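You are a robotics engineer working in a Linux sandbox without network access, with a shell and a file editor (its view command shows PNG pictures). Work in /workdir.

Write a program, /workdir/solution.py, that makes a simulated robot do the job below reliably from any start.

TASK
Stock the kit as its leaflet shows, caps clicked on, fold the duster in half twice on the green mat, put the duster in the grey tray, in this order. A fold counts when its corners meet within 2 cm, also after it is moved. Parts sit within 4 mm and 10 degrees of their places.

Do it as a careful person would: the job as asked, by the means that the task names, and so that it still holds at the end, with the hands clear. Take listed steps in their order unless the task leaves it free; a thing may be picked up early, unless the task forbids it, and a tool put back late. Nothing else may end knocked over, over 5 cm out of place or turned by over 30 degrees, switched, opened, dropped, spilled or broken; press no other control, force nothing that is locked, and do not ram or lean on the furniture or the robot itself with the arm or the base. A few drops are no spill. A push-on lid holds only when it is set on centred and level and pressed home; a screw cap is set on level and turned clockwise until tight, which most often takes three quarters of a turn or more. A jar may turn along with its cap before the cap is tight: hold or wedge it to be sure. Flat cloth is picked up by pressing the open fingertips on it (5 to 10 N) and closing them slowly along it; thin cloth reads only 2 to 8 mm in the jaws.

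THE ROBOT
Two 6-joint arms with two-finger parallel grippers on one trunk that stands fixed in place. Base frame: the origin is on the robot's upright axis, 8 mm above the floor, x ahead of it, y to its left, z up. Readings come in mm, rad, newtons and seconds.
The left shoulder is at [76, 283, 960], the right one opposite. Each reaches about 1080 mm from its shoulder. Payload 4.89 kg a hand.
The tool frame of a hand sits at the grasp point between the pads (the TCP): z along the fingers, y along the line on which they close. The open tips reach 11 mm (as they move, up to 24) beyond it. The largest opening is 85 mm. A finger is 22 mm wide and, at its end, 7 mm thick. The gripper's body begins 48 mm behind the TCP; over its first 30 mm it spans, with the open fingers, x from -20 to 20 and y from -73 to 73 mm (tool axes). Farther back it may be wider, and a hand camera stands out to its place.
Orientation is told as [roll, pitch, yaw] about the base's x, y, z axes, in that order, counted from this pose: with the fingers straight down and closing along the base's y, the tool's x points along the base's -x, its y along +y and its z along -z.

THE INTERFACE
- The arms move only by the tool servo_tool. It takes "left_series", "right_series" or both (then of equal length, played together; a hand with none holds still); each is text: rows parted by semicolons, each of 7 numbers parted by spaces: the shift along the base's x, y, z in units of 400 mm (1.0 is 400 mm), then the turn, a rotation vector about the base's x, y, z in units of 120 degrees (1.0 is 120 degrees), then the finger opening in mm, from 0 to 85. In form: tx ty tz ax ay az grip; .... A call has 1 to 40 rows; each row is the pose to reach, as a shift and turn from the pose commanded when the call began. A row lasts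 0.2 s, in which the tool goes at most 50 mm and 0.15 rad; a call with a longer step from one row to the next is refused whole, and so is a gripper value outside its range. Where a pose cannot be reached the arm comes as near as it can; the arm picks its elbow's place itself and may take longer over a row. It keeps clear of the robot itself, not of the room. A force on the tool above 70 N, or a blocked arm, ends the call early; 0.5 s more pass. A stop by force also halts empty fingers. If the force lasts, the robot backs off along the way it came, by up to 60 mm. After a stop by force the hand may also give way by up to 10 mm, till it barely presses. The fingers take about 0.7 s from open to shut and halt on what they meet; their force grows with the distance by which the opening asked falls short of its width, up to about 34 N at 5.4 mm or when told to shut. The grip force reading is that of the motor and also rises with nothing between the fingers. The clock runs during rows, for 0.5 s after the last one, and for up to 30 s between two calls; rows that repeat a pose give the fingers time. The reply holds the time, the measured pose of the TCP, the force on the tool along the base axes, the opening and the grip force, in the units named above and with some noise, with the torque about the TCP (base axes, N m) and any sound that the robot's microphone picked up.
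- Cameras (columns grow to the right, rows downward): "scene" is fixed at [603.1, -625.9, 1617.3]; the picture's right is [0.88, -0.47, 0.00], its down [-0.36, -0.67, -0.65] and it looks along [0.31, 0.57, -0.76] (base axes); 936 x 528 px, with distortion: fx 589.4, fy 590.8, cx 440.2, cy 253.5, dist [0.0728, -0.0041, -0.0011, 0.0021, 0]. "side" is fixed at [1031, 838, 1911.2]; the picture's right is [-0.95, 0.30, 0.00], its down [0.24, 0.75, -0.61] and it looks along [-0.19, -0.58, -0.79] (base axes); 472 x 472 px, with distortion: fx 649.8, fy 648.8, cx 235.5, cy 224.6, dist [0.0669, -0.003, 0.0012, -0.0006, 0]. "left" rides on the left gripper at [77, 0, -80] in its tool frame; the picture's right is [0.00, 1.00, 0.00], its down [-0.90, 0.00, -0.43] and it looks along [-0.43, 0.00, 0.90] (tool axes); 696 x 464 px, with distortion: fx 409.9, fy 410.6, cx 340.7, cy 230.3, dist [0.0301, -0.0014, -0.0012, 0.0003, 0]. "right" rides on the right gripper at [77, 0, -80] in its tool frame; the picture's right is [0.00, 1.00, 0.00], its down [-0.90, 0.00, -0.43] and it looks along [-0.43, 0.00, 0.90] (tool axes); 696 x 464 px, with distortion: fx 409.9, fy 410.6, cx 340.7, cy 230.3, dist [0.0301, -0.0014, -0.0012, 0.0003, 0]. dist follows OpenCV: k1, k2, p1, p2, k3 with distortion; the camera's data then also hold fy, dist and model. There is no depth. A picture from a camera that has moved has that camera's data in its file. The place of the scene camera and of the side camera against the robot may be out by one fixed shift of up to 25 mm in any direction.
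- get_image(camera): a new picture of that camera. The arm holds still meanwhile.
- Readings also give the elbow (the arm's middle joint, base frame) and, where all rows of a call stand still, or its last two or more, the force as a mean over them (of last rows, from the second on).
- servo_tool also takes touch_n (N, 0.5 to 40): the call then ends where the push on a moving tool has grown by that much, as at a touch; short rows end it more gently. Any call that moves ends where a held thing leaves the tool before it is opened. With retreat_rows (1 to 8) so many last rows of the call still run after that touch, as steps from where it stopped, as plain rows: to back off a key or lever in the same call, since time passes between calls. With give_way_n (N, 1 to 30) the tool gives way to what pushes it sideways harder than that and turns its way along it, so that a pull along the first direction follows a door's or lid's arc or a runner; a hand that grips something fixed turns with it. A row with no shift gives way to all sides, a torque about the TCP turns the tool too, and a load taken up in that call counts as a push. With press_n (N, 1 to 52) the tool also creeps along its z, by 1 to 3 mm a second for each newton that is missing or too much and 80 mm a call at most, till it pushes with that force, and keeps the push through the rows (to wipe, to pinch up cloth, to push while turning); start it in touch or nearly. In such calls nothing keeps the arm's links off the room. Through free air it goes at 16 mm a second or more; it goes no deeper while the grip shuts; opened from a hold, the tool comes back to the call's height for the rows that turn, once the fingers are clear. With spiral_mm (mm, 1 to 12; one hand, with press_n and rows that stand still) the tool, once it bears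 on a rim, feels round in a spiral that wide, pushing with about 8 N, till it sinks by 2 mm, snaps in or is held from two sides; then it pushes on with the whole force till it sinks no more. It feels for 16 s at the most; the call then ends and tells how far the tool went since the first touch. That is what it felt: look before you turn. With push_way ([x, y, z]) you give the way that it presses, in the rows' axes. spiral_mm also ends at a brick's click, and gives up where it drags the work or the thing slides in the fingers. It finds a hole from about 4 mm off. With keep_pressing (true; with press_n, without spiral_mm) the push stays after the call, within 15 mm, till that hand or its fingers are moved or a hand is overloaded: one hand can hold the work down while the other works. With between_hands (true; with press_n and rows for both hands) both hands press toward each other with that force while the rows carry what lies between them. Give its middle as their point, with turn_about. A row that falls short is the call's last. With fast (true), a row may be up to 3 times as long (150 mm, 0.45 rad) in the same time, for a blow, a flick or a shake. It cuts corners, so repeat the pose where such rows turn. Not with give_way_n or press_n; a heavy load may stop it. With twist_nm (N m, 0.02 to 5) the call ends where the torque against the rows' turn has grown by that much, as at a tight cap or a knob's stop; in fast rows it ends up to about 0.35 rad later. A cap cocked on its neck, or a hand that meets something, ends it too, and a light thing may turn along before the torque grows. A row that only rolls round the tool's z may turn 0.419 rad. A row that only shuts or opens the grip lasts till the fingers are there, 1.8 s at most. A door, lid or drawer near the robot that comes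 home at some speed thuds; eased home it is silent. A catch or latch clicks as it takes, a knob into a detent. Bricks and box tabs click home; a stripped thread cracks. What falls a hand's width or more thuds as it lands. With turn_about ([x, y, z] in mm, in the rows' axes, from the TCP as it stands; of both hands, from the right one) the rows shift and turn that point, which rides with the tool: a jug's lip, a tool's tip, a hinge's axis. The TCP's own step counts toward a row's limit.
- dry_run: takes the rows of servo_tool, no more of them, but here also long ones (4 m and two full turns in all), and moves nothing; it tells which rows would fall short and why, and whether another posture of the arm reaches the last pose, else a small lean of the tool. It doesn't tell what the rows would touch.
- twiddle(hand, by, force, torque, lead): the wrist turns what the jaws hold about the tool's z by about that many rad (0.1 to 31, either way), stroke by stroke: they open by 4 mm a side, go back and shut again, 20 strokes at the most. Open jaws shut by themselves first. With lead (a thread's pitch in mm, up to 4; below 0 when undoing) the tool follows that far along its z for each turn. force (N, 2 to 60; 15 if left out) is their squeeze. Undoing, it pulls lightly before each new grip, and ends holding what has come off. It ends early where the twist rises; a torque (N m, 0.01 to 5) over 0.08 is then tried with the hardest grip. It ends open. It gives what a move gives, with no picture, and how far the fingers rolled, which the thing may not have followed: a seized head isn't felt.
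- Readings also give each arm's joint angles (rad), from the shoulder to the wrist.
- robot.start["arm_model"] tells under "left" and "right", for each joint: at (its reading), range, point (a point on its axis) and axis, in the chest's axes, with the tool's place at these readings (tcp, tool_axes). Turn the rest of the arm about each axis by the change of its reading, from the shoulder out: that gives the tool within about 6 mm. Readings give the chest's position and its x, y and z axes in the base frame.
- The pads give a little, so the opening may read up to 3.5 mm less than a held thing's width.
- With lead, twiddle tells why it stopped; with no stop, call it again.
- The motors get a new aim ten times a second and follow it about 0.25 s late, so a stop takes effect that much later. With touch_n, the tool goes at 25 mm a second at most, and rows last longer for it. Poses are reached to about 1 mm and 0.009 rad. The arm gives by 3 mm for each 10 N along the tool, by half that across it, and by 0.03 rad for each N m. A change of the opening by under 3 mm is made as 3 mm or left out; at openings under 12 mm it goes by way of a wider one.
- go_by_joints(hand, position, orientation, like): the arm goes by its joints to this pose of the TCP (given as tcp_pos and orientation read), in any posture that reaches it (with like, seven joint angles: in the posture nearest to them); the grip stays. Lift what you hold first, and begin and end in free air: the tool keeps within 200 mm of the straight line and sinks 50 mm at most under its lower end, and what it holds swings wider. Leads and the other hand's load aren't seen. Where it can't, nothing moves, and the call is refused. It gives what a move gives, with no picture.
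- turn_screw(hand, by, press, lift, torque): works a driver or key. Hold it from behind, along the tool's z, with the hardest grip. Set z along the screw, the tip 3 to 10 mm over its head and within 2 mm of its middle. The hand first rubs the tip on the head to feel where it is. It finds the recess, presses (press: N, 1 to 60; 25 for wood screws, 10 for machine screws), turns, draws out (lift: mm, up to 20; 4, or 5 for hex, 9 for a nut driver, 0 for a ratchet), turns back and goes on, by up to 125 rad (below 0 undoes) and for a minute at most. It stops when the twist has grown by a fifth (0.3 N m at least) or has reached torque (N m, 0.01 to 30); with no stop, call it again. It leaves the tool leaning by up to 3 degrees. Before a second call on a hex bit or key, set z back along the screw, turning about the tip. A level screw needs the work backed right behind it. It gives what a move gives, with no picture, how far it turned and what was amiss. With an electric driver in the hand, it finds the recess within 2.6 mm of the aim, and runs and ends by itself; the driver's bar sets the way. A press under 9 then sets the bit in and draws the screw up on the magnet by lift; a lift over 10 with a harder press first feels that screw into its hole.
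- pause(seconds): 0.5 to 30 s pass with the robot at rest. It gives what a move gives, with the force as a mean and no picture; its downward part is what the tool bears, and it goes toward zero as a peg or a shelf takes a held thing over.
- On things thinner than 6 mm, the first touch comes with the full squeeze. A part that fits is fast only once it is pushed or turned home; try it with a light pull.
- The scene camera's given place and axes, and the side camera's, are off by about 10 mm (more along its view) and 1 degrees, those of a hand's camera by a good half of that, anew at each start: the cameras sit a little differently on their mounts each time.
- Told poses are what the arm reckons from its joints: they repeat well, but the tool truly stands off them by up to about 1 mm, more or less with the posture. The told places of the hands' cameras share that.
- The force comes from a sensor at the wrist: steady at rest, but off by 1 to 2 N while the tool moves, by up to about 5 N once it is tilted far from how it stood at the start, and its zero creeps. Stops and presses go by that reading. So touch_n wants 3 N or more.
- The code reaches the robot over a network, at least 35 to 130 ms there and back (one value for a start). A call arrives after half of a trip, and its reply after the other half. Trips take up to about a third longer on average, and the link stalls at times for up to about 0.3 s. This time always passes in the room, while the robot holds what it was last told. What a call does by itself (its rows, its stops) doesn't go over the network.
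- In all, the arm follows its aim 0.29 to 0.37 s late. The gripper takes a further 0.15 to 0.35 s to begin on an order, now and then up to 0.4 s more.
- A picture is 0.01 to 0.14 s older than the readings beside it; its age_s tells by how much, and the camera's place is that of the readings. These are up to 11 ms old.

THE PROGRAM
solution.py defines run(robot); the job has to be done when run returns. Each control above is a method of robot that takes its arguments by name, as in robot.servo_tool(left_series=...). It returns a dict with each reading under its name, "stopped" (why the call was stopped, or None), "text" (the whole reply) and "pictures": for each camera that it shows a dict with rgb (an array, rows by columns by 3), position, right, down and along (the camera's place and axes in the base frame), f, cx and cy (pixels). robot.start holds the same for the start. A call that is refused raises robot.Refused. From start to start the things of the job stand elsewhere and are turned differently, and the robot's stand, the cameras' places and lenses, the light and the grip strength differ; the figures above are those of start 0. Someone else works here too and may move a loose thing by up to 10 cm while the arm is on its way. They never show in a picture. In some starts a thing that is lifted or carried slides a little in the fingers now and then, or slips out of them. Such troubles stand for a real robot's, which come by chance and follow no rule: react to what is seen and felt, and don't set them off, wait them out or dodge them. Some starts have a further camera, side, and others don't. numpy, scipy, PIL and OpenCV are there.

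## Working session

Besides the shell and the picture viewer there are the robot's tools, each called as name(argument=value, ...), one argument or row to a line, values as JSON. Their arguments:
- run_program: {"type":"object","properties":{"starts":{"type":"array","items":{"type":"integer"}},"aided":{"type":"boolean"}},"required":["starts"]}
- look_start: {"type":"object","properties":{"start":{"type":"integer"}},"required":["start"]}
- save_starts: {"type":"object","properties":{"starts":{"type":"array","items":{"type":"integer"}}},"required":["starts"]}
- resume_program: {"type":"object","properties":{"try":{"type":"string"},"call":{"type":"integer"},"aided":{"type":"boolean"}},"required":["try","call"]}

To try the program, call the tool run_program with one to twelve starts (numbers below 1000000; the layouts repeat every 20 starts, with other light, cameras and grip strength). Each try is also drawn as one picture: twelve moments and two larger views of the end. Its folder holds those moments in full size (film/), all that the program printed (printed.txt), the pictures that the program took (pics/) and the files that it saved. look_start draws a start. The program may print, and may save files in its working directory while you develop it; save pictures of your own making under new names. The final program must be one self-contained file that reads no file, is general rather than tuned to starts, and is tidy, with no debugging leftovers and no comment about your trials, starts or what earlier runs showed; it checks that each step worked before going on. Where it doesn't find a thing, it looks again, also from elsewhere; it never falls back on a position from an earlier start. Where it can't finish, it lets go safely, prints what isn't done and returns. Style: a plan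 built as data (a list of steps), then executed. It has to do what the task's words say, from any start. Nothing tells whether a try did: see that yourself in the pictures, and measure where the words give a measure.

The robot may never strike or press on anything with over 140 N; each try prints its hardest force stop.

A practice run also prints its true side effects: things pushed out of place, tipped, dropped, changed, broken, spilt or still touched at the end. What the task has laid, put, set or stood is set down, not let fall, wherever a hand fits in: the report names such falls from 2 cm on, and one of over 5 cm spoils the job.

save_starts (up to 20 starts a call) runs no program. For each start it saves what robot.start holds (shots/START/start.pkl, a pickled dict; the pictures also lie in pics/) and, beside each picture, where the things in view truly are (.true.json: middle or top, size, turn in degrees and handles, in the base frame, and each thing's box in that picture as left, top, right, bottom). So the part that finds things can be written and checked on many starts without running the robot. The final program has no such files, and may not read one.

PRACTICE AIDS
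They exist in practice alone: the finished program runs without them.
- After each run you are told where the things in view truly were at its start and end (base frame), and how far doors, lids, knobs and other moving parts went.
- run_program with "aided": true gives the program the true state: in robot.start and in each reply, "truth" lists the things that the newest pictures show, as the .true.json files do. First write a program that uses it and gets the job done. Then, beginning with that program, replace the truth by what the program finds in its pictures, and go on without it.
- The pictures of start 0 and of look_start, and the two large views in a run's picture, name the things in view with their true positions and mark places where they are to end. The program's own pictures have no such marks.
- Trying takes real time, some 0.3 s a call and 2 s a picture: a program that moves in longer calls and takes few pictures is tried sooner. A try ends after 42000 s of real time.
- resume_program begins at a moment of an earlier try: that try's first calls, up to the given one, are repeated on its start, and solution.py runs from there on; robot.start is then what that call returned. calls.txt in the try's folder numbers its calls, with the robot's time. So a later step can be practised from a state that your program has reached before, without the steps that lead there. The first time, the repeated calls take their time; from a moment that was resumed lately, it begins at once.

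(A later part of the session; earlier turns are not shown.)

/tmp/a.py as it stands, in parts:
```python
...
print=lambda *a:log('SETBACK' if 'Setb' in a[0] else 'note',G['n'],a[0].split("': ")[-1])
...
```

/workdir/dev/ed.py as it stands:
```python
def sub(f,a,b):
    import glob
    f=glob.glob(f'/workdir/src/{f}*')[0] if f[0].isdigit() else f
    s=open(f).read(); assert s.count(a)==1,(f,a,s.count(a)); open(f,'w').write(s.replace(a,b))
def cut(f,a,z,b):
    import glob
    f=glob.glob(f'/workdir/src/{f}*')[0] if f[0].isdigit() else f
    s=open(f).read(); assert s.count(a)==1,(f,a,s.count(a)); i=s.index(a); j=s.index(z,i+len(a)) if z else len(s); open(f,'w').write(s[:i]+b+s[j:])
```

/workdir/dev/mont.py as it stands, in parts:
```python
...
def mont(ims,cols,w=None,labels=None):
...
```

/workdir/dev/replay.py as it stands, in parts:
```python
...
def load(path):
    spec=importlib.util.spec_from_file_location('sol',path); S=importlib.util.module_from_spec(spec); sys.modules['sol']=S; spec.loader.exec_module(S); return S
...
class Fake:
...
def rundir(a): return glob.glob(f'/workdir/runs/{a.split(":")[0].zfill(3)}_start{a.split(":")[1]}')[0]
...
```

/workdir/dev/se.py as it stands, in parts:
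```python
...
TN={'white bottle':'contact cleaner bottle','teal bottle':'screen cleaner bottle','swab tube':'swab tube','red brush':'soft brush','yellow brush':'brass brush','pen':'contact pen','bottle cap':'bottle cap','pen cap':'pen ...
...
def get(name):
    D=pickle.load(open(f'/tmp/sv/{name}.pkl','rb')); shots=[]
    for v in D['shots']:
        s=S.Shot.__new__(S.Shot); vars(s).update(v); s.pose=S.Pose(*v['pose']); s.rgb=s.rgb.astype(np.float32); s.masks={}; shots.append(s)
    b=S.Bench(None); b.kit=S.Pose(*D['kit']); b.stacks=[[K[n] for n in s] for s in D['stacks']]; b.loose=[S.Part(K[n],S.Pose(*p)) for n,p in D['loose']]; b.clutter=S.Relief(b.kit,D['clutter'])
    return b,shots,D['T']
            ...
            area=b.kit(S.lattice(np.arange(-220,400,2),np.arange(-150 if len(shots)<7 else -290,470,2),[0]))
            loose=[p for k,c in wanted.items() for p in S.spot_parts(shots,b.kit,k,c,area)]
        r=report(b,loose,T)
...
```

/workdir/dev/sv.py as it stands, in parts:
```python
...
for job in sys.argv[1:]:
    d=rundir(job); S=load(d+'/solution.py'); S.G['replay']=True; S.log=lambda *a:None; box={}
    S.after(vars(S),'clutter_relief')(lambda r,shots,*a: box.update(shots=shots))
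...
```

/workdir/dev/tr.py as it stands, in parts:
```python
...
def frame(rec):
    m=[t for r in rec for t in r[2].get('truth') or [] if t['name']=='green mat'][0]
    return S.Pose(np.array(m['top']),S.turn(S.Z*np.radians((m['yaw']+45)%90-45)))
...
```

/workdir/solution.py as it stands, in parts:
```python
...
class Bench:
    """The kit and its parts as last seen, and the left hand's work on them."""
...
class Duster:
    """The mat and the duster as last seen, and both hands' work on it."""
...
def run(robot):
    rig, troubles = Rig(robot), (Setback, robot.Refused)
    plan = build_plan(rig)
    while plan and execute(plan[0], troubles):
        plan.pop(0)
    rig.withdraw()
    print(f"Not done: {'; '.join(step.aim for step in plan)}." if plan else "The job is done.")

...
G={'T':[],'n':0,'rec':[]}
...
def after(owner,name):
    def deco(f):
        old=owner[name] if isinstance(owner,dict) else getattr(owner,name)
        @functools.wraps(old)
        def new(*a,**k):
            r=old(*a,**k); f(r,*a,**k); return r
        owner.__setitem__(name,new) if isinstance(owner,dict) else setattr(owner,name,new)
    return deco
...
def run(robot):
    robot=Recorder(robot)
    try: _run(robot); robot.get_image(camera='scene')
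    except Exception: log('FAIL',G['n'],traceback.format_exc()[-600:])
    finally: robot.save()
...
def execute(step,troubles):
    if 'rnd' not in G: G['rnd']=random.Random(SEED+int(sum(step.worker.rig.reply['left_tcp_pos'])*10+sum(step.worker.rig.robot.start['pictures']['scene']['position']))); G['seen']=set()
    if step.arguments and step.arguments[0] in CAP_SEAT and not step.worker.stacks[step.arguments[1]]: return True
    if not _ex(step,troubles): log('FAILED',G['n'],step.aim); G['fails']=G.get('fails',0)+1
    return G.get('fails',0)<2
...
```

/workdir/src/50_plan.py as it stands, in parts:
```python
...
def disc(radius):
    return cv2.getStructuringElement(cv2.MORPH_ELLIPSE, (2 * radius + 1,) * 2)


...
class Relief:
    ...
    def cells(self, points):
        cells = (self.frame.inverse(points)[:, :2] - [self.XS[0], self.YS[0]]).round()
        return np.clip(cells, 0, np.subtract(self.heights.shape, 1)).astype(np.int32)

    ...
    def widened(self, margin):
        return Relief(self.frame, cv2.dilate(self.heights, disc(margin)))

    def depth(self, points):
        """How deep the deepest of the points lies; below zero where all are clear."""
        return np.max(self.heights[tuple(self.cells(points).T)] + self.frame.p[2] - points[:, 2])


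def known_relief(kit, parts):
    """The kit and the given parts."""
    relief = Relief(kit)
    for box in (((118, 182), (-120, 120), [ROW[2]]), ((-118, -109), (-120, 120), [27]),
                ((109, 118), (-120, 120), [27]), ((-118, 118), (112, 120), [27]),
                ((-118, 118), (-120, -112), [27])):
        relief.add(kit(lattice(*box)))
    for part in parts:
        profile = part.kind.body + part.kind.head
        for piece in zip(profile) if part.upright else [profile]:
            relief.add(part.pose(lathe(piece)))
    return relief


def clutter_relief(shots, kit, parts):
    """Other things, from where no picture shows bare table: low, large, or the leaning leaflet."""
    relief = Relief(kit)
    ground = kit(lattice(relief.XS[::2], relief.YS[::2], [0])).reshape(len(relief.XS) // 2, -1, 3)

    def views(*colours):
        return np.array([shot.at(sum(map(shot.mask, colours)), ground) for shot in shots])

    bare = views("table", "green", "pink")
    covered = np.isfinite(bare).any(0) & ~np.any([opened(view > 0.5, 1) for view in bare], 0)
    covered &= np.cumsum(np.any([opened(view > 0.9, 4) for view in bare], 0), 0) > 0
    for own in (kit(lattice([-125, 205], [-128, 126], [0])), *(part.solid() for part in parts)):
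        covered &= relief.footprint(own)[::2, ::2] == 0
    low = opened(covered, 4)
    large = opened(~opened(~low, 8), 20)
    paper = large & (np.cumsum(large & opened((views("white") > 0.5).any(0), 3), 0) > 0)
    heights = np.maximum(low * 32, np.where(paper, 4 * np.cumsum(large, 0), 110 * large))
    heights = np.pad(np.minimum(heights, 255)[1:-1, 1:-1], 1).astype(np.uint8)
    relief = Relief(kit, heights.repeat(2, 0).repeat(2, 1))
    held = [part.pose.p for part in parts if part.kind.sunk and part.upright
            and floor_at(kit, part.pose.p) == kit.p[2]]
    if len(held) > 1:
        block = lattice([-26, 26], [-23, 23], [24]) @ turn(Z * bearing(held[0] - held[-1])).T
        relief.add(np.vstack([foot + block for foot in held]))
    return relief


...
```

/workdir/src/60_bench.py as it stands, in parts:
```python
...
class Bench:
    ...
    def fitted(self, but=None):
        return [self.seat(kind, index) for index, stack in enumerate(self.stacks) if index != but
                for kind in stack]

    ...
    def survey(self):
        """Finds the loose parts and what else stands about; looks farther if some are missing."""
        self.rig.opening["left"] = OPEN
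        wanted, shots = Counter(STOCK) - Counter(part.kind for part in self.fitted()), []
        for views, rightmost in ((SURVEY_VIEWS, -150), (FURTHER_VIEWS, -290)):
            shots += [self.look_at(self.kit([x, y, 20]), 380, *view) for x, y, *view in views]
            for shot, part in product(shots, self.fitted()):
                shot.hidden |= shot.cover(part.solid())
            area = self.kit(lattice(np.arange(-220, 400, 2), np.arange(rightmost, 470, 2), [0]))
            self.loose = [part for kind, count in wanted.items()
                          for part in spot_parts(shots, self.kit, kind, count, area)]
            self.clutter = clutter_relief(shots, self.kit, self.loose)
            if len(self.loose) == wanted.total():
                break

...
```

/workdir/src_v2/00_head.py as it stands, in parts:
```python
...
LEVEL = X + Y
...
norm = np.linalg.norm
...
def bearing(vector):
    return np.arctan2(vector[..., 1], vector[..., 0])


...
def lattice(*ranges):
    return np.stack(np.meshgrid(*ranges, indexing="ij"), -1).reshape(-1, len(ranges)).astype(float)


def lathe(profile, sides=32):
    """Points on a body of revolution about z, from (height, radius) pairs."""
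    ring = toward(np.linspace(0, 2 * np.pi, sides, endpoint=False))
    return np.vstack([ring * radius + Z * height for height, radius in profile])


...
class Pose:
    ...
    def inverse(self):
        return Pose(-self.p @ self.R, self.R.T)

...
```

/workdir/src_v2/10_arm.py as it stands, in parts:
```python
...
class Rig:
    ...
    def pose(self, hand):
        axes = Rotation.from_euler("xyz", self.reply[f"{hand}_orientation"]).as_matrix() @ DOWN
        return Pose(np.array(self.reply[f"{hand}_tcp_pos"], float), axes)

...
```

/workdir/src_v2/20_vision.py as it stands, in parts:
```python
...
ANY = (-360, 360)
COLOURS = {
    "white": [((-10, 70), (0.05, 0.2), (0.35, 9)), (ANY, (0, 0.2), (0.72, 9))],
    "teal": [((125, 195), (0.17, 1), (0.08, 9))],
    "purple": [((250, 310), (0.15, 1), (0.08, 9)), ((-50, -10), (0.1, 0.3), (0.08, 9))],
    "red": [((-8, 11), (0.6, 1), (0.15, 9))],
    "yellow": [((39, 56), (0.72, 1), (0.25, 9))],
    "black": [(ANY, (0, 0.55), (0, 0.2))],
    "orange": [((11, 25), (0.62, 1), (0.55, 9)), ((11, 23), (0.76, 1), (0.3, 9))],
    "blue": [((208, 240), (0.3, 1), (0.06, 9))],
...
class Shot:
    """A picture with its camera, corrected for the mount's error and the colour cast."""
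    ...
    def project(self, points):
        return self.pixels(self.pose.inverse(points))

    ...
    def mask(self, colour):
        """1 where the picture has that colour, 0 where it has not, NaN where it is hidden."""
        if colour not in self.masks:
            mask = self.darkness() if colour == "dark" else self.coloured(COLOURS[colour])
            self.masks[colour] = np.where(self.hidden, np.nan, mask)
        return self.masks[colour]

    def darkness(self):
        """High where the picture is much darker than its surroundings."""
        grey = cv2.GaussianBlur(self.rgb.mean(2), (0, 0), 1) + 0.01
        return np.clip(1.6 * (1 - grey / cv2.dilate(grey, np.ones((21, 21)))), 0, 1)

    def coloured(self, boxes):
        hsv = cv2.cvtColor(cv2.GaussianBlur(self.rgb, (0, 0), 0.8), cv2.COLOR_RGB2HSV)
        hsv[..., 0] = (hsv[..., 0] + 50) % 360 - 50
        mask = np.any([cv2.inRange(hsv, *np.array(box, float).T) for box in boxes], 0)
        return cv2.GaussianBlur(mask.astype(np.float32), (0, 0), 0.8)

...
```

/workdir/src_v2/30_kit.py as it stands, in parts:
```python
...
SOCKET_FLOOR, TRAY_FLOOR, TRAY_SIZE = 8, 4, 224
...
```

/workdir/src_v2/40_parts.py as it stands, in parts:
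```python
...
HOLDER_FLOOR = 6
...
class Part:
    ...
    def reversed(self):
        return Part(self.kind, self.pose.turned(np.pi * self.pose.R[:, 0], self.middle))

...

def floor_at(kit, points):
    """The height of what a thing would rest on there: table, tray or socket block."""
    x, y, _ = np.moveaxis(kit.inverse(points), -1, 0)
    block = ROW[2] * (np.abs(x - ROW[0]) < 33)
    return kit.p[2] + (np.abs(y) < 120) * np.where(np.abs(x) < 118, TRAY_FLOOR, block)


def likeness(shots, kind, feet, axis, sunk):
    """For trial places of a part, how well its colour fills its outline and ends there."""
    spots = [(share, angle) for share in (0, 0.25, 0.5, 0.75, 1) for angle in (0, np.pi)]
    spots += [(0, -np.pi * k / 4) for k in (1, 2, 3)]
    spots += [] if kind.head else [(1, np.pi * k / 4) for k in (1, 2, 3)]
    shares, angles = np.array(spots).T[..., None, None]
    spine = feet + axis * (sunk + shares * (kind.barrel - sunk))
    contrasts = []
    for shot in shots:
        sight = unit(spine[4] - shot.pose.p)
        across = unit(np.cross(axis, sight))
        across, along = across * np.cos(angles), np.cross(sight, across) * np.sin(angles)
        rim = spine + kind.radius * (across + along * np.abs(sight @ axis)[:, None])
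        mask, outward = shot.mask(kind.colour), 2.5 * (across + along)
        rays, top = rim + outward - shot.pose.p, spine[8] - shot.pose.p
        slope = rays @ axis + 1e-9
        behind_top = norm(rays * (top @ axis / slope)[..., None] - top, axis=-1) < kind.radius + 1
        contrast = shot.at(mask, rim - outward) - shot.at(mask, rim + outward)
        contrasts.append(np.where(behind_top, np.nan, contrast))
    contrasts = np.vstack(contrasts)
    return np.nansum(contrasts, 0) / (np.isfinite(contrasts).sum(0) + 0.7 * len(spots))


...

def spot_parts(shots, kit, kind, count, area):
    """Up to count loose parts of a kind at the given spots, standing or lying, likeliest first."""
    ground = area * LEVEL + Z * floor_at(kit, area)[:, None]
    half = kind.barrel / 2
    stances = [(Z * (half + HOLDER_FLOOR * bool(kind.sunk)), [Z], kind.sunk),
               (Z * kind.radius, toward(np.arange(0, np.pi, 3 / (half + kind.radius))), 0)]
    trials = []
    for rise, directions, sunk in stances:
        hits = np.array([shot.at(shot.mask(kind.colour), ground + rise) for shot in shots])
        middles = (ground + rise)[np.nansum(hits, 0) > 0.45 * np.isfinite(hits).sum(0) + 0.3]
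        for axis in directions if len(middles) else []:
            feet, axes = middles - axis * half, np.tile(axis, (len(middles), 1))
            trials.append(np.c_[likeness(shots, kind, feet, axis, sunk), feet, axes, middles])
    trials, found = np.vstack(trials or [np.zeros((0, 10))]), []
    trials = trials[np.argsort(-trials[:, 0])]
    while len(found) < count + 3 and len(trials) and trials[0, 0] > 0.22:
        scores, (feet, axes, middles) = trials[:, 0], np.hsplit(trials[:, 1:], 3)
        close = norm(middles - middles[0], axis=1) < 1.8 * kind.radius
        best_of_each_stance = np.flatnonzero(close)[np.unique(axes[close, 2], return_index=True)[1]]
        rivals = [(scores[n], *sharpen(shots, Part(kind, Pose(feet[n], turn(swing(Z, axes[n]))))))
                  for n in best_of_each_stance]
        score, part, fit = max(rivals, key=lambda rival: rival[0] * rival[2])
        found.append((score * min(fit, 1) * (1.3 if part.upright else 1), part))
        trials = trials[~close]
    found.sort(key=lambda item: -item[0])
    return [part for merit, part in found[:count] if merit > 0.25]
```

```bash
cd /workdir/dev; python3 - <<'EOF'
import pickle
for d,ns in (('093_start2012',(77,78,80,81,110,139)),('093_start2005',(404,407,442,477))):
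    rec=pickle.load(open(f'/workdir/runs/{d}/rec.pkl','rb'))
    for n in ns:
        r=rec[n][2]; print(n,str(r['stopped'])[:90],*[r.get('left_'+k) for k in ('tcp_pos','orientation','ft_force','torque')],[(t['name'][:5],t['centre'],t['tilt']) for t in r['truth'] if t['name'] in('soft brush','brush holder')] if n<99 else '')
EOF
python3 - <<'EOF'
from se import *
np.set_printoptions(precision=2,suppress=True)
old=S.sharpen
def sh(shots,p):
    r=old(shots,p); print('  ',b.kit.inverse(r[0].middle).round(),'up' if p.upright else 'ly',round(float(S.likeness(shots,p.kind,p.pose.p[None],p.pose.axis,p.kind.sunk*p.upright)[0]),2),round(r[1],2)); return r
S.sharpen=sh
ims=[]
for name,k,at in (('2008_484',S.PEN,[92,-220,10]),('2002_327',S.CAP,[93,29,15]),('2003_77',S.WHITE,[205,-20,16]),('2001_464',S.PEN,[-99,19,14])):
    b,shots,T=get('093_'+name); print(name)
    area=b.kit(S.lattice(np.arange(-220,400,2),np.arange(-150 if len(shots)<7 else -290,470,2),[0]))
    S.spot_parts(shots,b.kit,k,1,area)
    for s in (shots+shots)[:8]:
        im=(np.clip(s.rgb,0,1)**.7*255).astype(np.uint8)[...,::-1].copy(); m=(np.nan_to_num(s.mask(k.colour))>.5).astype(np.uint8)
        im[cv2.morphologyEx(m,cv2.MORPH_GRADIENT,np.ones((2,2)))>0]=(255,255,0); im[s.hidden]//=2
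        ims.append(cv2.getRectSubPix(im,(150,150),tuple(map(float,s.project(b.kit(at))))))
cv2.imwrite('/tmp/m.png',mont(ims,8,200))
EOF
```

```text
77 None None None None None [('soft ', [689.0, 410.0, 794.0], 0), ('brush', [748.0, 422.0, 750.0], 0)]
78 None [616.0, 442.3, 833.9] [0.002, -0.417, 0.375] [-0.3, 0.1, -0.1] [-0.03, -0.07, -0.01] [('soft ', [689.0, 410.0, 794.0], 0), ('brush', [748.0, 422.0, 750.0], 0)]
80 None None None None None [('soft ', [689.0, 410.0, 794.0], 0), ('brush', [748.0, 422.0, 750.0], 0)]
81 stopped in row 3 (left hand): the force on the tool changed by as much as was asked; the c [640.8, 451.9, 775.8] [-0.002, -0.433, 0.375] [-0.6, 0.2, -0.6] [-0.03, -0.13, -0.03] [('soft ', [692.0, 410.0, 794.0], 0), ('brush', [751.0, 422.0, 750.0], 0)]
110 stopped in row 3 (left hand): the force on the tool changed by as much as was asked; the c [642.4, 452.5, 776.1] [0.003, -0.335, 0.374] [-0.5, 0.3, -0.8] [-0.05, -0.13, -0.04] 
139 stopped in row 3 (left hand): the force on the tool changed by as much as was asked; the c [643.9, 452.8, 776.7] [0.002, -0.251, 0.374] [-0.4, 0.3, 0.2] [-0.06, -0.06, -0.01] 
404 None [757.3, 548.6, 828.6] [-0.002, 0.688, 1.655] [1.6, 1.9, 0.4] [-0.13, 0.12, -0.13] 
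407 stopped in row 2 (left hand): the force on the tool changed by as much as was asked; the c [758.1, 536.8, 816.5] [-0.007, 0.683, 1.651] [0.7, 0.6, -0.6] [-0.06, 0.02, -0.07] 
442 stopped in row 2 (left hand): the force on the tool changed by as much as was asked; the c [757.9, 531.0, 810.3] [0.004, 0.677, 1.658] [0.6, 1.4, -0.1] [-0.12, 0.01, -0.05] 
477 stopped in row 3 (left hand): the force on the tool changed by as much as was asked; the c [758.5, 522.0, 798.2] [-0.025, 0.679, 1.646] [0.5, 1.0, -0.8] [-0.11, -0.02, -0.04] 
2008_484
   [-86. 425.   9.] ly 0.27 0.35
   [-94. 405.   9.] ly 0.24 0.62
   [130. 434.   9.] ly 0.23 0.34
   [ 24. 431.   9.] ly 0.23 0.28
2002_327
   [92. 30. 15.] ly 0.62 1.44
   [93. 29. 13.] up 0.62 1.75
2003_77
   [314. 212.  16.] ly 0.31 0.63
   [320. 246.  30.] up 0.44 0.75
   [203. -32.  15.] ly 0.41 0.92
   [213. -17.  30.] up 0.12 0.26
   [311. 120.  16.] ly 0.4 0.34
   [319. 118.  30.] up 0.16 0.25
   [ 309. -122.   16.] ly 0.39 0.41
   [ 316. -134.   30.] up 0.24 0.26
2001_464
   [-107.   28.   13.] ly 0.3 0.68
   [-87. 424.   9.] ly 0.29 0.5
   [133. 120.   9.] ly 0.29 0.76
   [127. 435.   9.] ly 0.27 0.39
```

View /tmp/m.png

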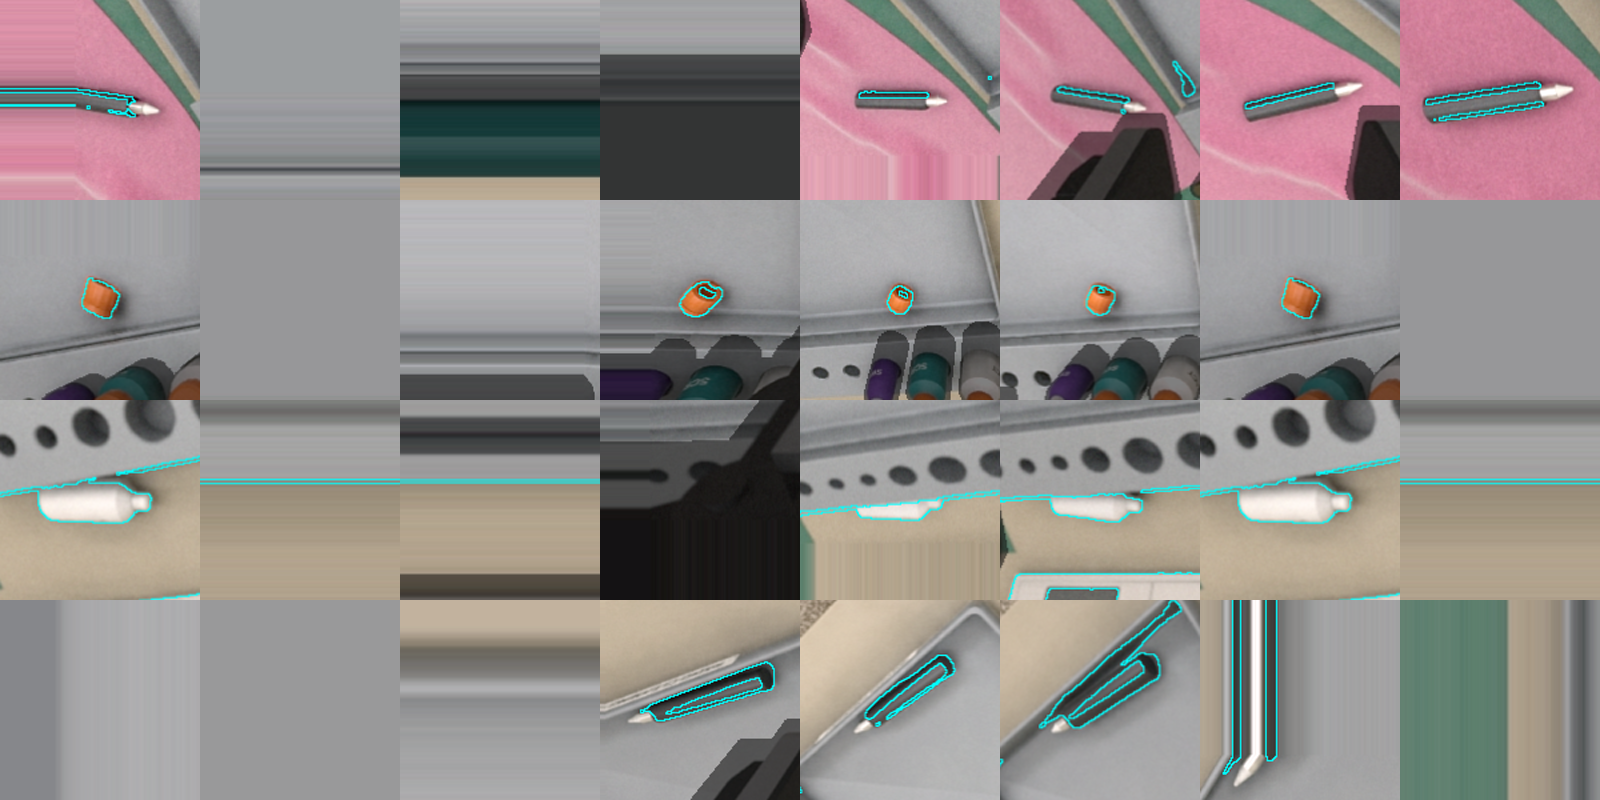

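```bash
cd /workdir/dev; export OMP_NUM_THREADS=1; python3 - <<'EOF'
from se import *
np.set_printoptions(precision=2,suppress=True)
for name in ('2012_74','2005_400','2010_98','2001_440'):
    b,shots,T=get('093_'+name); rec=pickle.load(open(f'/workdir/runs/093_start{name[:4]}/rec.pkl','rb'))
    for nm in ('brush holder','cleaning kit leaflet'):
        t=next(t for r in rec for t in r[2].get('truth',[]) if t['name']==nm); print(name,nm,b.kit.inverse(t['centre']).round(),t['size'],round(t['yaw']-np.degrees(S.bearing(b.kit.R[:,0]))))
ims=[]
for name in ('2012_74','2005_400','2010_98','2001_440'):
    b,shots,T=get('093_'+name); k=S.known_relief(b.kit,b.loose+b.fitted()).heights; c=b.clutter.heights
    ims.append(np.dstack([np.clip(k*3.,0,255),np.clip(c*4.,0,255),np.clip(c*1.,0,255)]).astype(np.uint8)[::-1,::-1].copy())
cv2.imwrite('/tmp/m.png',mont(ims,4,440))
for name,at,yaw in (('2008_484',[92,-220,10],0),('2001_464',[-99,19,14],0),('2005_400',[230,26,10],0)):
    b,shots,T=get('093_'+name)
    for s in shots:
        v=s.at(s.rgb.max(2),b.kit(at)+S.lathe([(0,r) for r in (2,4,6)])); o=s.at(s.rgb.max(2),b.kit(at)+S.lathe([(0,20)]))
        if np.isfinite(v).all(): print(name,np.percentile(v,[10,50,90]),np.percentile(o,[40,70]),end='; ')
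    print()
EOF
```

```text
2012_74 brush holder [133. 192.  14.] [44.0, 170.0, 28.0] -88
2012_74 cleaning kit leaflet [374.  37. 133.] [420.0, 193.0, 265.0] -84
2005_400 brush holder [110. 170.  15.] [44.0, 170.0, 28.0] -89
2005_400 cleaning kit leaflet [337.  86. 133.] [420.0, 193.0, 265.0] -90
2010_98 brush holder [ 77. 190.  14.] [44.0, 170.0, 28.0] -94
2010_98 cleaning kit leaflet [401.   4. 133.] [420.0, 193.0, 265.0] -90
2001_440 brush holder [116. 171.  15.] [44.0, 170.0, 28.0] -81
2001_440 cleaning kit leaflet [378. 104. 133.] [420.0, 193.0, 265.0] -94
2008_484 [0.18 0.3  0.33] [0.57 0.7 ]; 2008_484 [0.18 0.32 0.36] [0.35 0.61]; 2008_484 [0.15 0.29 0.32] [0.36 0.62]; 2008_484 [0.23 0.33 0.35] [0.4  0.67]; 2008_484 [0.19 0.33 0.35] [0.53 0.67]; 
2001_464 [0.15 0.21 0.25] [0.4 0.5]; 2001_464 [0.19 0.26 0.3 ] [0.39 0.53]; 2001_464 [0.15 0.2  0.25] [0.23 0.39]; 
2005_400 [0.14 0.24 0.28] [0.3  0.41]; 2005_400 [0.41 0.56 0.67] [0.42 0.57]; 2005_400 [0.12 0.23 0.27] [0.32 0.47]; 
```

View /tmp/m.png

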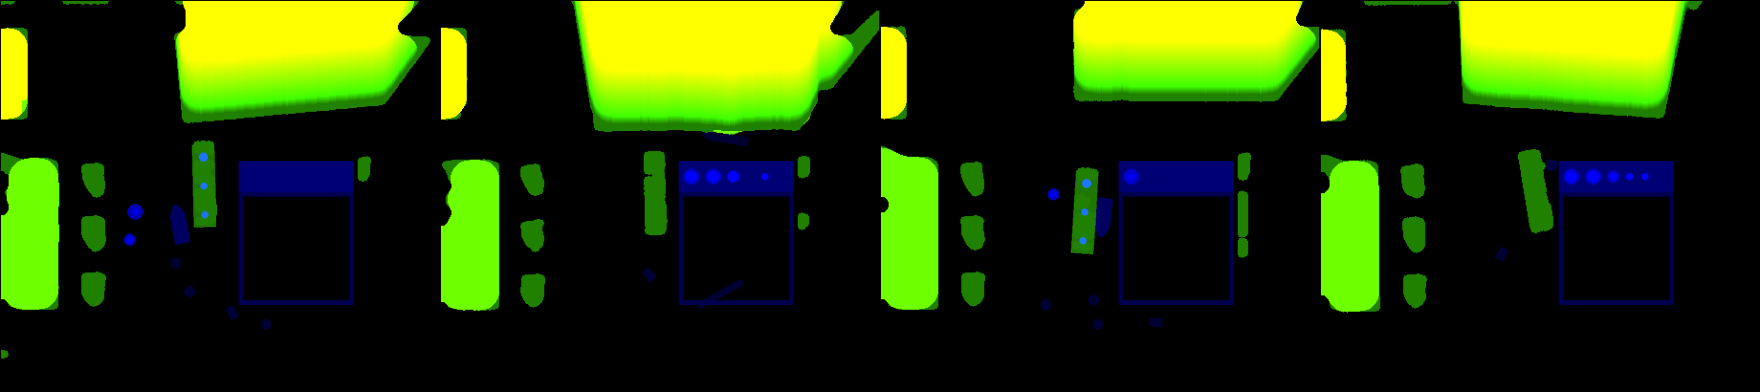

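```bash
cd /workdir/dev; export OMP_NUM_THREADS=1; cat > u2.py <<'EOF'
from se import *
np.set_printoptions(precision=2,suppress=True)
base=S.COLOURS['black']; om=S.Shot.mask
def graded(lo,hi,sat):
    def mask(s,c):
        if c!='black': return om(s,c)
        if c not in s.masks:
            m=np.mean([s.coloured(base+[(S.ANY,(0,sat),(0,v))]) for v in np.linspace(lo,hi,3)],0); s.masks[c]=np.where(s.hidden,np.nan,m).astype(np.float32)
        return s.masks[c]
    return mask
def rel(s,c):
    if c!='black': return om(s,c)
    if c not in s.masks:
        m=np.maximum(s.coloured(base),s.coloured([(S.ANY,(0,.2),(0,.38))])*s.darkness()); s.masks[c]=np.where(s.hidden,np.nan,m).astype(np.float32)
    return s.masks[c]
old=S.sharpen; L=[]
def sh(shots,p):
    r=old(shots,p); L.append((r[0],float(S.likeness(shots,p.kind,p.pose.p[None],p.pose.axis,p.kind.sunk*p.upright)[0])*min(r[1],1)*(1.3 if p.upright else 1))); return r
S.sharpen=sh
for name in sys.argv[1:]:
    b,shots,T=get('093_'+name); t=next(t for t in T if t['name']=='contact pen'); o=[]
    area=b.kit(S.lattice(np.arange(-220,400,2),np.arange(-150 if len(shots)<7 else -290,470,2),[0]))
    for m in (om,graded(.34,.34,.15),graded(.28,.42,.15),rel):
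        S.Shot.mask=m; L.clear()
        for s in shots: s.masks={}
        S.spot_parts(shots,b.kit,S.PEN,1,area)
        e=lambda p:min(S.norm(t['centre']-q.pose(S.Z*49)) for q in (p,p.reversed()))
        good=max([(v,e(p)) for p,v in L if e(p)<15],default=(0,0)); o.append('%.2f(e%.0f)/%.2f'%(*good,max([v for p,v in L if e(p)>=15],default=0)))
    print(name,t['tilt'],*o,flush=True)
EOF
python3 u2.py 2008_484 2001_440 2001_464 2005_400 2000_42 2001_42 & python3 u2.py 2002_42 2003_42 2005_42 2008_42 2010_42 2012_42; wait
```

```text
2002_42 0 0.87(e1)/0.24 0.87(e1)/0.60 0.87(e1)/0.43 0.87(e1)/0.22
2008_484 90 0.00(e0)/0.15 0.51(e1)/0.46 0.50(e1)/0.37 0.52(e1)/0.30
2003_42 0 0.81(e1)/0.18 0.81(e1)/0.50 0.81(e1)/0.41 0.81(e1)/0.41
2001_440 90 0.18(e7)/0.21 0.49(e2)/0.53 0.43(e2)/0.40 0.46(e2)/0.32
2005_42 0 0.82(e1)/0.14 0.86(e1)/0.52 0.86(e1)/0.43 0.86(e1)/0.40
2008_42 0 1.02(e2)/0.16 1.02(e2)/0.48 1.02(e2)/0.37 1.02(e2)/0.34
2001_464 90 0.20(e7)/0.22 0.49(e2)/0.38 0.43(e2)/0.30 0.46(e2)/0.38
2010_42 0 0.96(e1)/0.19 0.96(e1)/0.58 0.96(e1)/0.48 0.97(e1)/0.44
2005_400 90 0.31(e1)/0.13 0.53(e1)/0.52 0.52(e1)/0.45 0.51(e1)/0.40
2000_42 0 0.87(e1)/0.12 0.88(e1)/0.54 0.88(e1)/0.40 0.87(e1)/0.37
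2012_42 0 0.97(e1)/0.23 0.97(e1)/0.58 0.97(e1)/0.45 0.97(e1)/0.39
2001_42 0 1.07(e2)/0.26 1.08(e2)/0.55 1.08(e2)/0.41 1.08(e2)/0.42
```

```bash
cd /workdir/dev; export OMP_NUM_THREADS=1; sed -i 's/for m in (om,graded(.34,.34,.15),graded(.28,.42,.15),rel):/for m in (rel,):/; s/print(name,t\[.tilt.\],\*o,flush=True)/print(name,t["tilt"],*o,*[str(b.kit.inverse(p.middle)[:2].round().astype(int))+"%.2f"%v for p,v in L if e(p)>15 and v>.2],flush=True)/' u2.py; python3 u2.py 2008_484 2001_440 2001_464 2005_400 2000_42 2001_42 & python3 u2.py 2002_42 2003_42 2005_42 2008_42 2010_42 2012_42; wait
```

```text
2008_484 90 0.52(e1)/0.30 [ -76 -121]0.30
2002_42 0 0.87(e1)/0.22 [359 -57]0.22 [348 -53]0.20
2003_42 0 0.81(e1)/0.41 [  78 -116]0.41
2001_440 90 0.46(e2)/0.32 [  36 -124]0.30 [ -15 -124]0.32 [  11 -124]0.27
2005_42 0 0.86(e1)/0.40 [ -68 -117]0.39 [  57 -116]0.40 [  73 -120]0.39
2001_464 90 0.46(e2)/0.38 [  39 -124]0.38 [ -16 -124]0.31 [  15 -124]0.27
2008_42 0 1.02(e2)/0.34 [ -69 -120]0.24 [  59 -120]0.34
2005_400 90 0.51(e1)/0.40 [ -68 -117]0.40 [  62 -116]0.40 [  45 -117]0.39
2010_42 0 0.97(e1)/0.44 [  76 -116]0.44 [  64 -116]0.42 [  44 -116]0.38
2000_42 0 0.87(e1)/0.37 [ -69 -116]0.32 [  78 -116]0.37 [ 369 -156]0.23
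2012_42 0 0.97(e1)/0.39 [ -70 -116]0.39 [  67 -115]0.39 [  45 -115]0.39
2001_42 0 1.08(e2)/0.42 [ -71 -122]0.31 [  60 -118]0.42 [  10 -125]0.41
```

```bash
cd /workdir/dev; export OMP_NUM_THREADS=1; cp -r ../src ../src_v3 2>/dev/null; grep -n "floor_at\|known_relief\|\.depth(" ../src/*.py; python3 - <<'EOF'
from ed import *
cut('40','def floor_at(','def likeness(','')
sub('40','''def spot_parts(shots, kit, kind, count, area):''','''def spot_parts(shots, floor, kind, count, area):''')
sub('40','''    ground = area * LEVEL + Z * floor_at(kit, area)[:, None]
''','''    ground = area * LEVEL + Z * floor.widened(kind.radius - 3).at(area)[:, None]
''')
sub('50','''    def depth(self, points):
        """How deep the deepest of the points lies; below zero where all are clear."""
        return np.max(self.heights[tuple(self.cells(points).T)] + self.frame.p[2] - points[:, 2])
''','''    def at(self, points):
        return self.heights[tuple(self.cells(points).T)] + self.frame.p[2]

    def depth(self, points):
        """How deep the deepest of the points lies; below zero where all are clear."""
        return np.max(self.at(points) - points[:, 2])
''')
sub('50','''                ((-118, 118), (-120, -112), [27])):''','''                ((-118, 118), (-120, -112), [27]), ((-118, 118), (-120, 120), [TRAY_FLOOR])):''')
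sub('50','''    held = [part.pose.p for part in parts if part.kind.sunk and part.upright
            and floor_at(kit, part.pose.p) == kit.p[2]]
''','''    held = [part.pose.p for part in parts if part.kind.sunk and part.upright
            and part.pose.p[2] < kit.p[2] + HOLDER_FLOOR + 1]
''')
sub('60','''            self.loose = [part for kind, count in wanted.items()
                          for part in spot_parts(shots, self.kit, kind, count, area)]
''','''            area, floor = area[self.clutter.at(area) < area[:, 2] + 33], known_relief(self.kit, [])
            self.loose = [part for kind, count in wanted.items()
                          for part in spot_parts(shots, floor, kind, count, area)]
''')
sub('20','''            mask = self.darkness() if colour == "dark" else self.coloured(COLOURS[colour])
''','''            mask = self.darkness() if colour == "dark" else self.coloured(COLOURS[colour])
            if colour == "black":
                mask = np.maximum(mask, self.coloured(COLOURS["sheen"]) * self.darkness())
''')
sub('20','''    "orange":''','''    "sheen": [(ANY, (0, 0.2), (0, 0.38))],
    "orange":''')
EOF
cat ed.py; grep -n "np.uint8(np.clip" ../src/50*; sed -i 's/            loose=\[p for k,c in wanted.items() for p in S.spot_parts(shots,b.kit,k,c,area)\]/            area=area[b.clutter.at(area)<area[:,2]+33] if not name.endswith("_42") else area\n            loose=[p for k,c in wanted.items() for p in S.spot_parts(shots,S.known_relief(b.kit,[]),k,c,area)]/' se.py; cat > u3.py <<'EOF'
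from se import *
np.set_printoptions(precision=2,suppress=True)
om=S.Shot.coloured; base=list(S.COLOURS['orange'])
def closed(s,boxes): return cv2.morphologyEx(om(s,boxes),cv2.MORPH_CLOSE,S.disc(5))
def loose(s,boxes): return om(s,base+[((8,22),(0.68,1),(0.12,9))])
old=S.sharpen; L=[]
def sh(shots,p):
    r=old(shots,p); L.append((r[0],float(S.likeness(shots,p.kind,p.pose.p[None],p.pose.axis,0)[0])*r[1])); return r
S.sharpen=sh
for name in sys.argv[1:]:
    b,shots,T=get('093_'+name); ts=[t for t in T if t['name']=='bottle cap' and b.kit.inverse(t['centre'])[2]<30]; o=[[] for t in ts]
    area=b.kit(S.lattice(np.arange(-220,400,2),np.arange(-150,470,2),[0])); f=[]
    for m in (om,closed,loose):
        S.Shot.coloured=m; L.clear()
        for s in shots: s.masks={}
        S.spot_parts(shots,S.known_relief(b.kit,[]),S.CAP,len(ts),area)
        for t,r in zip(ts,o):
            g=lambda up:max([v for p,v in L if S.norm(p.middle-t['centre'])<12 and p.upright==up],default=0); u=t['tilt'] in(0,180); r.append('%.2f/%.2f'%(g(u),g(not u)))
        f.append('%.2f'%max([v for p,v in L if all(S.norm(p.middle-t['centre'])>12 for t in ts)],default=0))
    print(name,' | '.join(f"{t['tilt']} "+' '.join(r) for t,r in zip(ts,o)),'false',*f,flush=True)
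EOF
python3 u3.py 2002_327 2002_361 2001_184 2005_132 & python3 u3.py 2008_325 2000_181 2008_238 2012_281; wait
```

```text
../src/40_parts.py:68:def floor_at(kit, points):
../src/40_parts.py:136:    ground = area * LEVEL + Z * floor_at(kit, area)[:, None]
../src/50_plan.py:70:def known_relief(kit, parts):
../src/50_plan.py:104:            and floor_at(kit, part.pose.p) == kit.p[2]]
../src/50_plan.py:115:        known = known_relief(kit, parts)
../src/50_plan.py:122:        return sum(price for relief, price in self.layers if relief.depth(points) > 0)
../src/50_plan.py:125:        return max(relief.depth(points) for relief, _ in self.layers) + 15
def sub(f,a,b):
    import glob
    f=glob.glob(f'/workdir/src/{f}*')[0] if f[0].isdigit() else f
    s=open(f).read(); assert s.count(a)==1,(f,a,s.count(a)); open(f,'w').write(s.replace(a,b))
def cut(f,a,z,b):
    import glob
    f=glob.glob(f'/workdir/src/{f}*')[0] if f[0].isdigit() else f
    s=open(f).read(); assert s.count(a)==1,(f,a,s.count(a)); i=s.index(a); j=s.index(z,i+len(a)) if z else len(s); open(f,'w').write(s[:i]+b+s[j:])
59:        height = np.uint8(np.clip(points[:, 2].max() - self.frame.p[2], 0, 255))
2002_327 90 0.94/1.08 0.94/1.08 1.34/1.18 false 0.00 0.00 0.00
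2008_325 90 0.60/0.31 0.60/0.32 0.69/0.34 false 0.13 0.17 0.17
2002_361 90 0.87/1.06 0.92/1.04 1.40/1.15 false 0.00 0.00 0.00
2001_184 0 1.57/1.25 1.57/1.25 1.65/1.29 | 90 0.70/0.42 0.71/0.44 1.22/0.57 | 0 0.87/0.60 0.87/0.60 0.92/0.67 false 0.00 0.00 0.00
2000_181 0 0.83/0.60 0.83/0.60 0.85/0.57 | 0 1.03/0.59 1.04/0.59 1.07/0.76 | 180 0.80/0.49 0.92/0.59 1.04/0.66 false 0.20 0.22 0.19
2005_132 0 0.61/0.54 0.62/0.54 0.66/0.54 | 90 1.51/0.93 1.51/0.92 1.60/0.96 | 0 1.40/1.03 1.40/1.03 1.43/1.04 false 0.00 0.00 0.00
2008_238 0 1.51/1.25 1.51/1.25 1.53/1.23 | 180 0.66/0.57 0.59/0.60 0.68/0.74 false 0.00 0.00 0.00
2012_281 0 0.72/0.49 0.72/0.49 0.75/0.50 | 180 0.90/0.64 1.28/0.91 1.32/0.87 false 0.00 0.00 0.00
```

```bash
cd /workdir/dev; export OMP_NUM_THREADS=1 OPENBLAS_NUM_THREADS=1; cat > ov.py <<'EOF'
"""ov.py RUN:START ...: pickles the first close look of every orient into /tmp/ov, and the bench's state at each fetch into /tmp/bs"""
import sys,io,zlib; from replay import *
os.makedirs('/tmp/ov',exist_ok=True); os.makedirs('/tmp/bs',exist_ok=True)
for job in sys.argv[1:]:
    d=rundir(job); S=load(d+'/solution.py'); S.G['replay']=True; S.log=lambda *a:None; box={}; tag=job.replace(':','_')
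    oo=S.Bench.orient
    def orient(b,p): box['p']=p if not(p.kind.head and p.upright) else None; return oo(b,p)
    S.Bench.orient=orient
    def seen(s,b,*a):
        p=box.pop('p',None); P=lambda p:(p.p,p.R)
        if p: pickle.dump(dict(shots=[{**{k:v for k,v in vars(s).items() if k!='masks'},'pose':P(s.pose),'rgb':s.rgb.astype(np.float16)}],kit=P(b.kit),stacks=[],loose=[(p.kind.name,P(p.pose))],clutter=None,T=S.G['T']),open(f'/tmp/ov/{tag}_{S.G["n"]}.pkl','wb'))
    S.after(S.Bench,'look_at')(seen)
    class Pk(pickle.Pickler):
        def persistent_id(s,o):
            if isinstance(o,S.Kind): return ('k',o.name)
            if isinstance(o,type) and o.__module__=='sol': return ('c',o.__name__)
    def state(r,b):
        f=io.BytesIO(); Pk(f,2).dump(({k:v for k,v in vars(b).items() if k!='rig'},{k:v for k,v in vars(b.rig).items() if k not in('robot','reply')}))
        pickle.dump((list(b.rig.reply['left_tcp_pos']),zlib.compress(f.getvalue())),open(f'/tmp/bs/{tag}_{S.G["n"]}.pkl','wb'))
    S.after(S.Bench,'survey')(state)
    def stop(*a,**k): raise End(0)
    S.Duster.find=stop
    try: S.run(Fake(d))
    except End: pass
EOF
(ls ../runs | grep -E "^(088|093|075)" | sed 's/_start/:/' | xargs -P2 -n1 python3 ov.py 2>&1 | grep -v Warn); ls /tmp/ov | wc -l
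```

```text
Still running in the background as job /tmp/bash_jobs.1000/81c49ed46259 (pid 24010).
```

```bash
cd /workdir/dev; export OMP_NUM_THREADS=1 OPENBLAS_NUM_THREADS=1; cat /tmp/bash_jobs.1000/81c49ed46259/stdout | tail -3; cat > u4.py <<'EOF'
from se import *
import collections
if os.environ.get('LOOSE'): S.COLOURS['orange'][1]=((8,22),(0.68,1),(0.12,9))
old=S.sharpen; L=[]; R=collections.defaultdict(list)
def sh(shots,p):
    r=old(shots,p); L.append((r[0],float(S.likeness(shots,p.kind,p.pose.p[None],p.pose.axis,0)[0])*r[1])); return r
S.sharpen=sh
for f in sorted(glob.glob('/tmp/ov/*.pkl')):
    name=os.path.basename(f)[:-4]; b,shots,T=get('../ov/'+name); p=b.loose[0]; L.clear()
    ts=[t for t in T if t['name']==TN[p.kind.name] and S.norm(t['centre']-p.middle)<(25 if p.kind.head else 12)]
    r=S.spot_parts(shots,S.known_relief(b.kit,[]),p.kind,1,p.middle+S.lattice(*[np.arange(-9,10,1.5)]*2,[0]))
    if not ts: R['absent'].append(len(r)); continue
    t=ts[0]; u=t['tilt'] in(0,180,1,179); g=lambda up:max([v for q,v in L if q.upright==up],default=0)
    R[p.kind.name,'up' if u else 'ly'].append((g(u),g(u)-g(not u)))
    if not r or g(u)-g(not u)<0.1: print(name,p.kind.name,t['tilt'],len(r),'%.2f/%.2f'%(g(u),g(not u)))
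for k,v in R.items(): print(k,len(v),v if k=='absent' else np.round(np.percentile(v,[0,10,50],axis=0).T,2).tolist())
EOF
python3 u4.py > /tmp/a.txt & LOOSE=1 python3 u4.py > /tmp/b.txt; wait; cat /tmp/a.txt; echo; cat /tmp/b.txt
```

```text
183
075_2001_295 pen cap 90 1 0.53/0.49
075_2002_265 pen cap 90 1 0.59/0.50
075_2003_286 pen cap 90 1 0.56/0.49
075_2005_264 pen cap 90 1 0.58/0.53
075_2008_249 pen cap 90 1 0.55/0.48
075_2012_264 pen cap 90 1 0.55/0.47
075_2013_292 pen cap 90 1 0.58/0.51
075_2015_260 pen cap 90 1 0.57/0.51
075_2017_258 pen cap 90 1 0.57/0.50
075_2019_261 pen cap 90 1 0.55/0.49
088_5000_148 bottle cap 0 0 0.00/0.00
088_5000_296 pen cap 90 1 0.57/0.50
088_5001_269 pen cap 90 1 0.55/0.48
088_5003_351 pen cap 90 1 0.57/0.52
088_5005_257 pen cap 90 1 0.56/0.48
088_5006_262 pen cap 90 1 0.57/0.49
088_5007_293 pen cap 90 1 0.54/0.48
088_5011_255 pen cap 90 1 0.57/0.49
093_2000_251 bottle cap 180 0 0.17/0.16
093_2000_268 bottle cap 90 1 0.58/0.51
093_2000_365 pen cap 90 1 0.57/0.48
093_2001_246 bottle cap 90 0 0.00/0.00
093_2001_280 bottle cap 90 0 0.00/0.00
093_2001_314 bottle cap 90 0 0.00/0.00
093_2001_348 bottle cap 90 0 0.00/0.00
093_2001_495 pen 90 0 0.16/0.00
093_2001_526 pen 90 0 0.19/0.00
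093_2002_330 bottle cap 90 1 0.34/0.30
093_2002_389 bottle cap 90 1 0.58/0.50
093_2003_130 white bottle 90 0 0.19/0.01
093_2005_192 bottle cap 90 1 0.59/0.53
093_2005_473 pen 90 0 0.23/0.00
093_2008_273 bottle cap 180 0 0.16/0.15
093_2008_290 bottle cap 90 1 0.58/0.50
093_2008_328 bottle cap 90 0 0.15/0.00
093_2012_383 pen cap 90 1 0.58/0.52
093_2012_400 pen cap 88 1 0.48/0.38
093_2012_438 pen cap 90 1 0.27/0.29
093_2012_466 pen cap 90 1 0.28/0.30
093_2012_494 pen cap 90 1 0.28/0.28
('bottle cap', 'up') 107 [[0.0, 0.51, 0.54], [0.0, 0.23, 0.27]]
('pen cap', 'ly') 36 [[0.27, 0.48, 0.56], [-0.02, 0.05, 0.08]]
('pen cap', 'up') 1 [[0.49, 0.49, 0.49], [0.38, 0.38, 0.38]]
('bottle cap', 'ly') 13 [[0.0, 0.0, 0.35], [0.0, 0.0, 0.07]]
('white bottle', 'ly') 5 [[0.19, 0.35, 0.58], [0.18, 0.3, 0.51]]
('swab tube', 'ly') 7 [[0.41, 0.42, 0.52], [0.32, 0.33, 0.42]]
('pen', 'ly') 5 [[0.16, 0.17, 0.23], [0.16, 0.17, 0.23]]
('red brush', 'ly') 5 [[0.32, 0.32, 0.33], [0.32, 0.32, 0.33]]
('yellow brush', 'ly') 1 [[0.53, 0.53, 0.53], [0.53, 0.53, 0.53]]
('teal bottle', 'ly') 3 [[0.44, 0.44, 0.44], [0.29, 0.31, 0.39]]

075_2001_295 pen cap 90 1 0.53/0.49
075_2002_265 pen cap 90 1 0.59/0.50
075_2003_286 pen cap 90 1 0.56/0.49
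075_2005_264 pen cap 90 1 0.58/0.53
075_2008_249 pen cap 90 1 0.55/0.48
075_2012_264 pen cap 90 1 0.55/0.47
075_2013_292 pen cap 90 1 0.58/0.51
075_2015_260 pen cap 90 1 0.57/0.51
075_2017_258 pen cap 90 1 0.57/0.50
075_2019_261 pen cap 90 1 0.55/0.49
088_5000_148 bottle cap 0 0 0.00/0.00
088_5000_296 pen cap 90 1 0.57/0.50
088_5001_269 pen cap 90 1 0.55/0.48
088_5003_351 pen cap 90 1 0.57/0.52
088_5005_257 pen cap 90 1 0.56/0.48
088_5006_262 pen cap 90 1 0.57/0.49
088_5007_293 pen cap 90 1 0.54/0.48
088_5011_255 pen cap 90 1 0.57/0.49
093_2000_268 bottle cap 90 1 0.59/0.51
093_2000_365 pen cap 90 1 0.57/0.48
093_2001_246 bottle cap 90 0 0.00/0.00
093_2001_280 bottle cap 90 0 0.00/0.00
093_2001_314 bottle cap 90 0 0.00/0.00
093_2001_348 bottle cap 90 0 0.00/0.00
093_2001_495 pen 90 0 0.16/0.00
093_2001_526 pen 90 0 0.19/0.00
093_2002_364 bottle cap 90 1 0.59/0.50
093_2002_389 bottle cap 90 1 0.59/0.50
093_2003_130 white bottle 90 0 0.19/0.01
093_2005_192 bottle cap 90 1 0.58/0.54
093_2005_473 pen 90 0 0.23/0.00
093_2008_290 bottle cap 90 1 0.58/0.50
093_2008_328 bottle cap 90 1 0.46/0.40
093_2008_353 bottle cap 90 1 0.48/0.40
093_2008_378 bottle cap 90 1 0.48/0.40
093_2012_383 pen cap 90 1 0.58/0.52
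093_2012_400 pen cap 88 1 0.48/0.38
093_2012_438 pen cap 90 1 0.27/0.29
093_2012_466 pen cap 90 1 0.28/0.30
093_2012_494 pen cap 90 1 0.28/0.28
('bottle cap', 'up') 107 [[0.0, 0.51, 0.54], [0.0, 0.23, 0.27]]
('pen cap', 'ly') 36 [[0.27, 0.48, 0.56], [-0.02, 0.05, 0.08]]
('pen cap', 'up') 1 [[0.49, 0.49, 0.49], [0.38, 0.38, 0.38]]
('bottle cap', 'ly') 13 [[0.0, 0.0, 0.48], [0.0, 0.0, 0.07]]
('white bottle', 'ly') 5 [[0.19, 0.35, 0.58], [0.18, 0.3, 0.51]]
('swab tube', 'ly') 7 [[0.41, 0.42, 0.52], [0.32, 0.33, 0.42]]
('pen', 'ly') 5 [[0.16, 0.17, 0.23], [0.16, 0.17, 0.23]]
('red brush', 'ly') 5 [[0.32, 0.32, 0.33], [0.32, 0.32, 0.33]]
('yellow brush', 'ly') 1 [[0.53, 0.53, 0.53], [0.53, 0.53, 0.53]]
('teal bottle', 'ly') 3 [[0.44, 0.44, 0.44], [0.29, 0.31, 0.39]]
```

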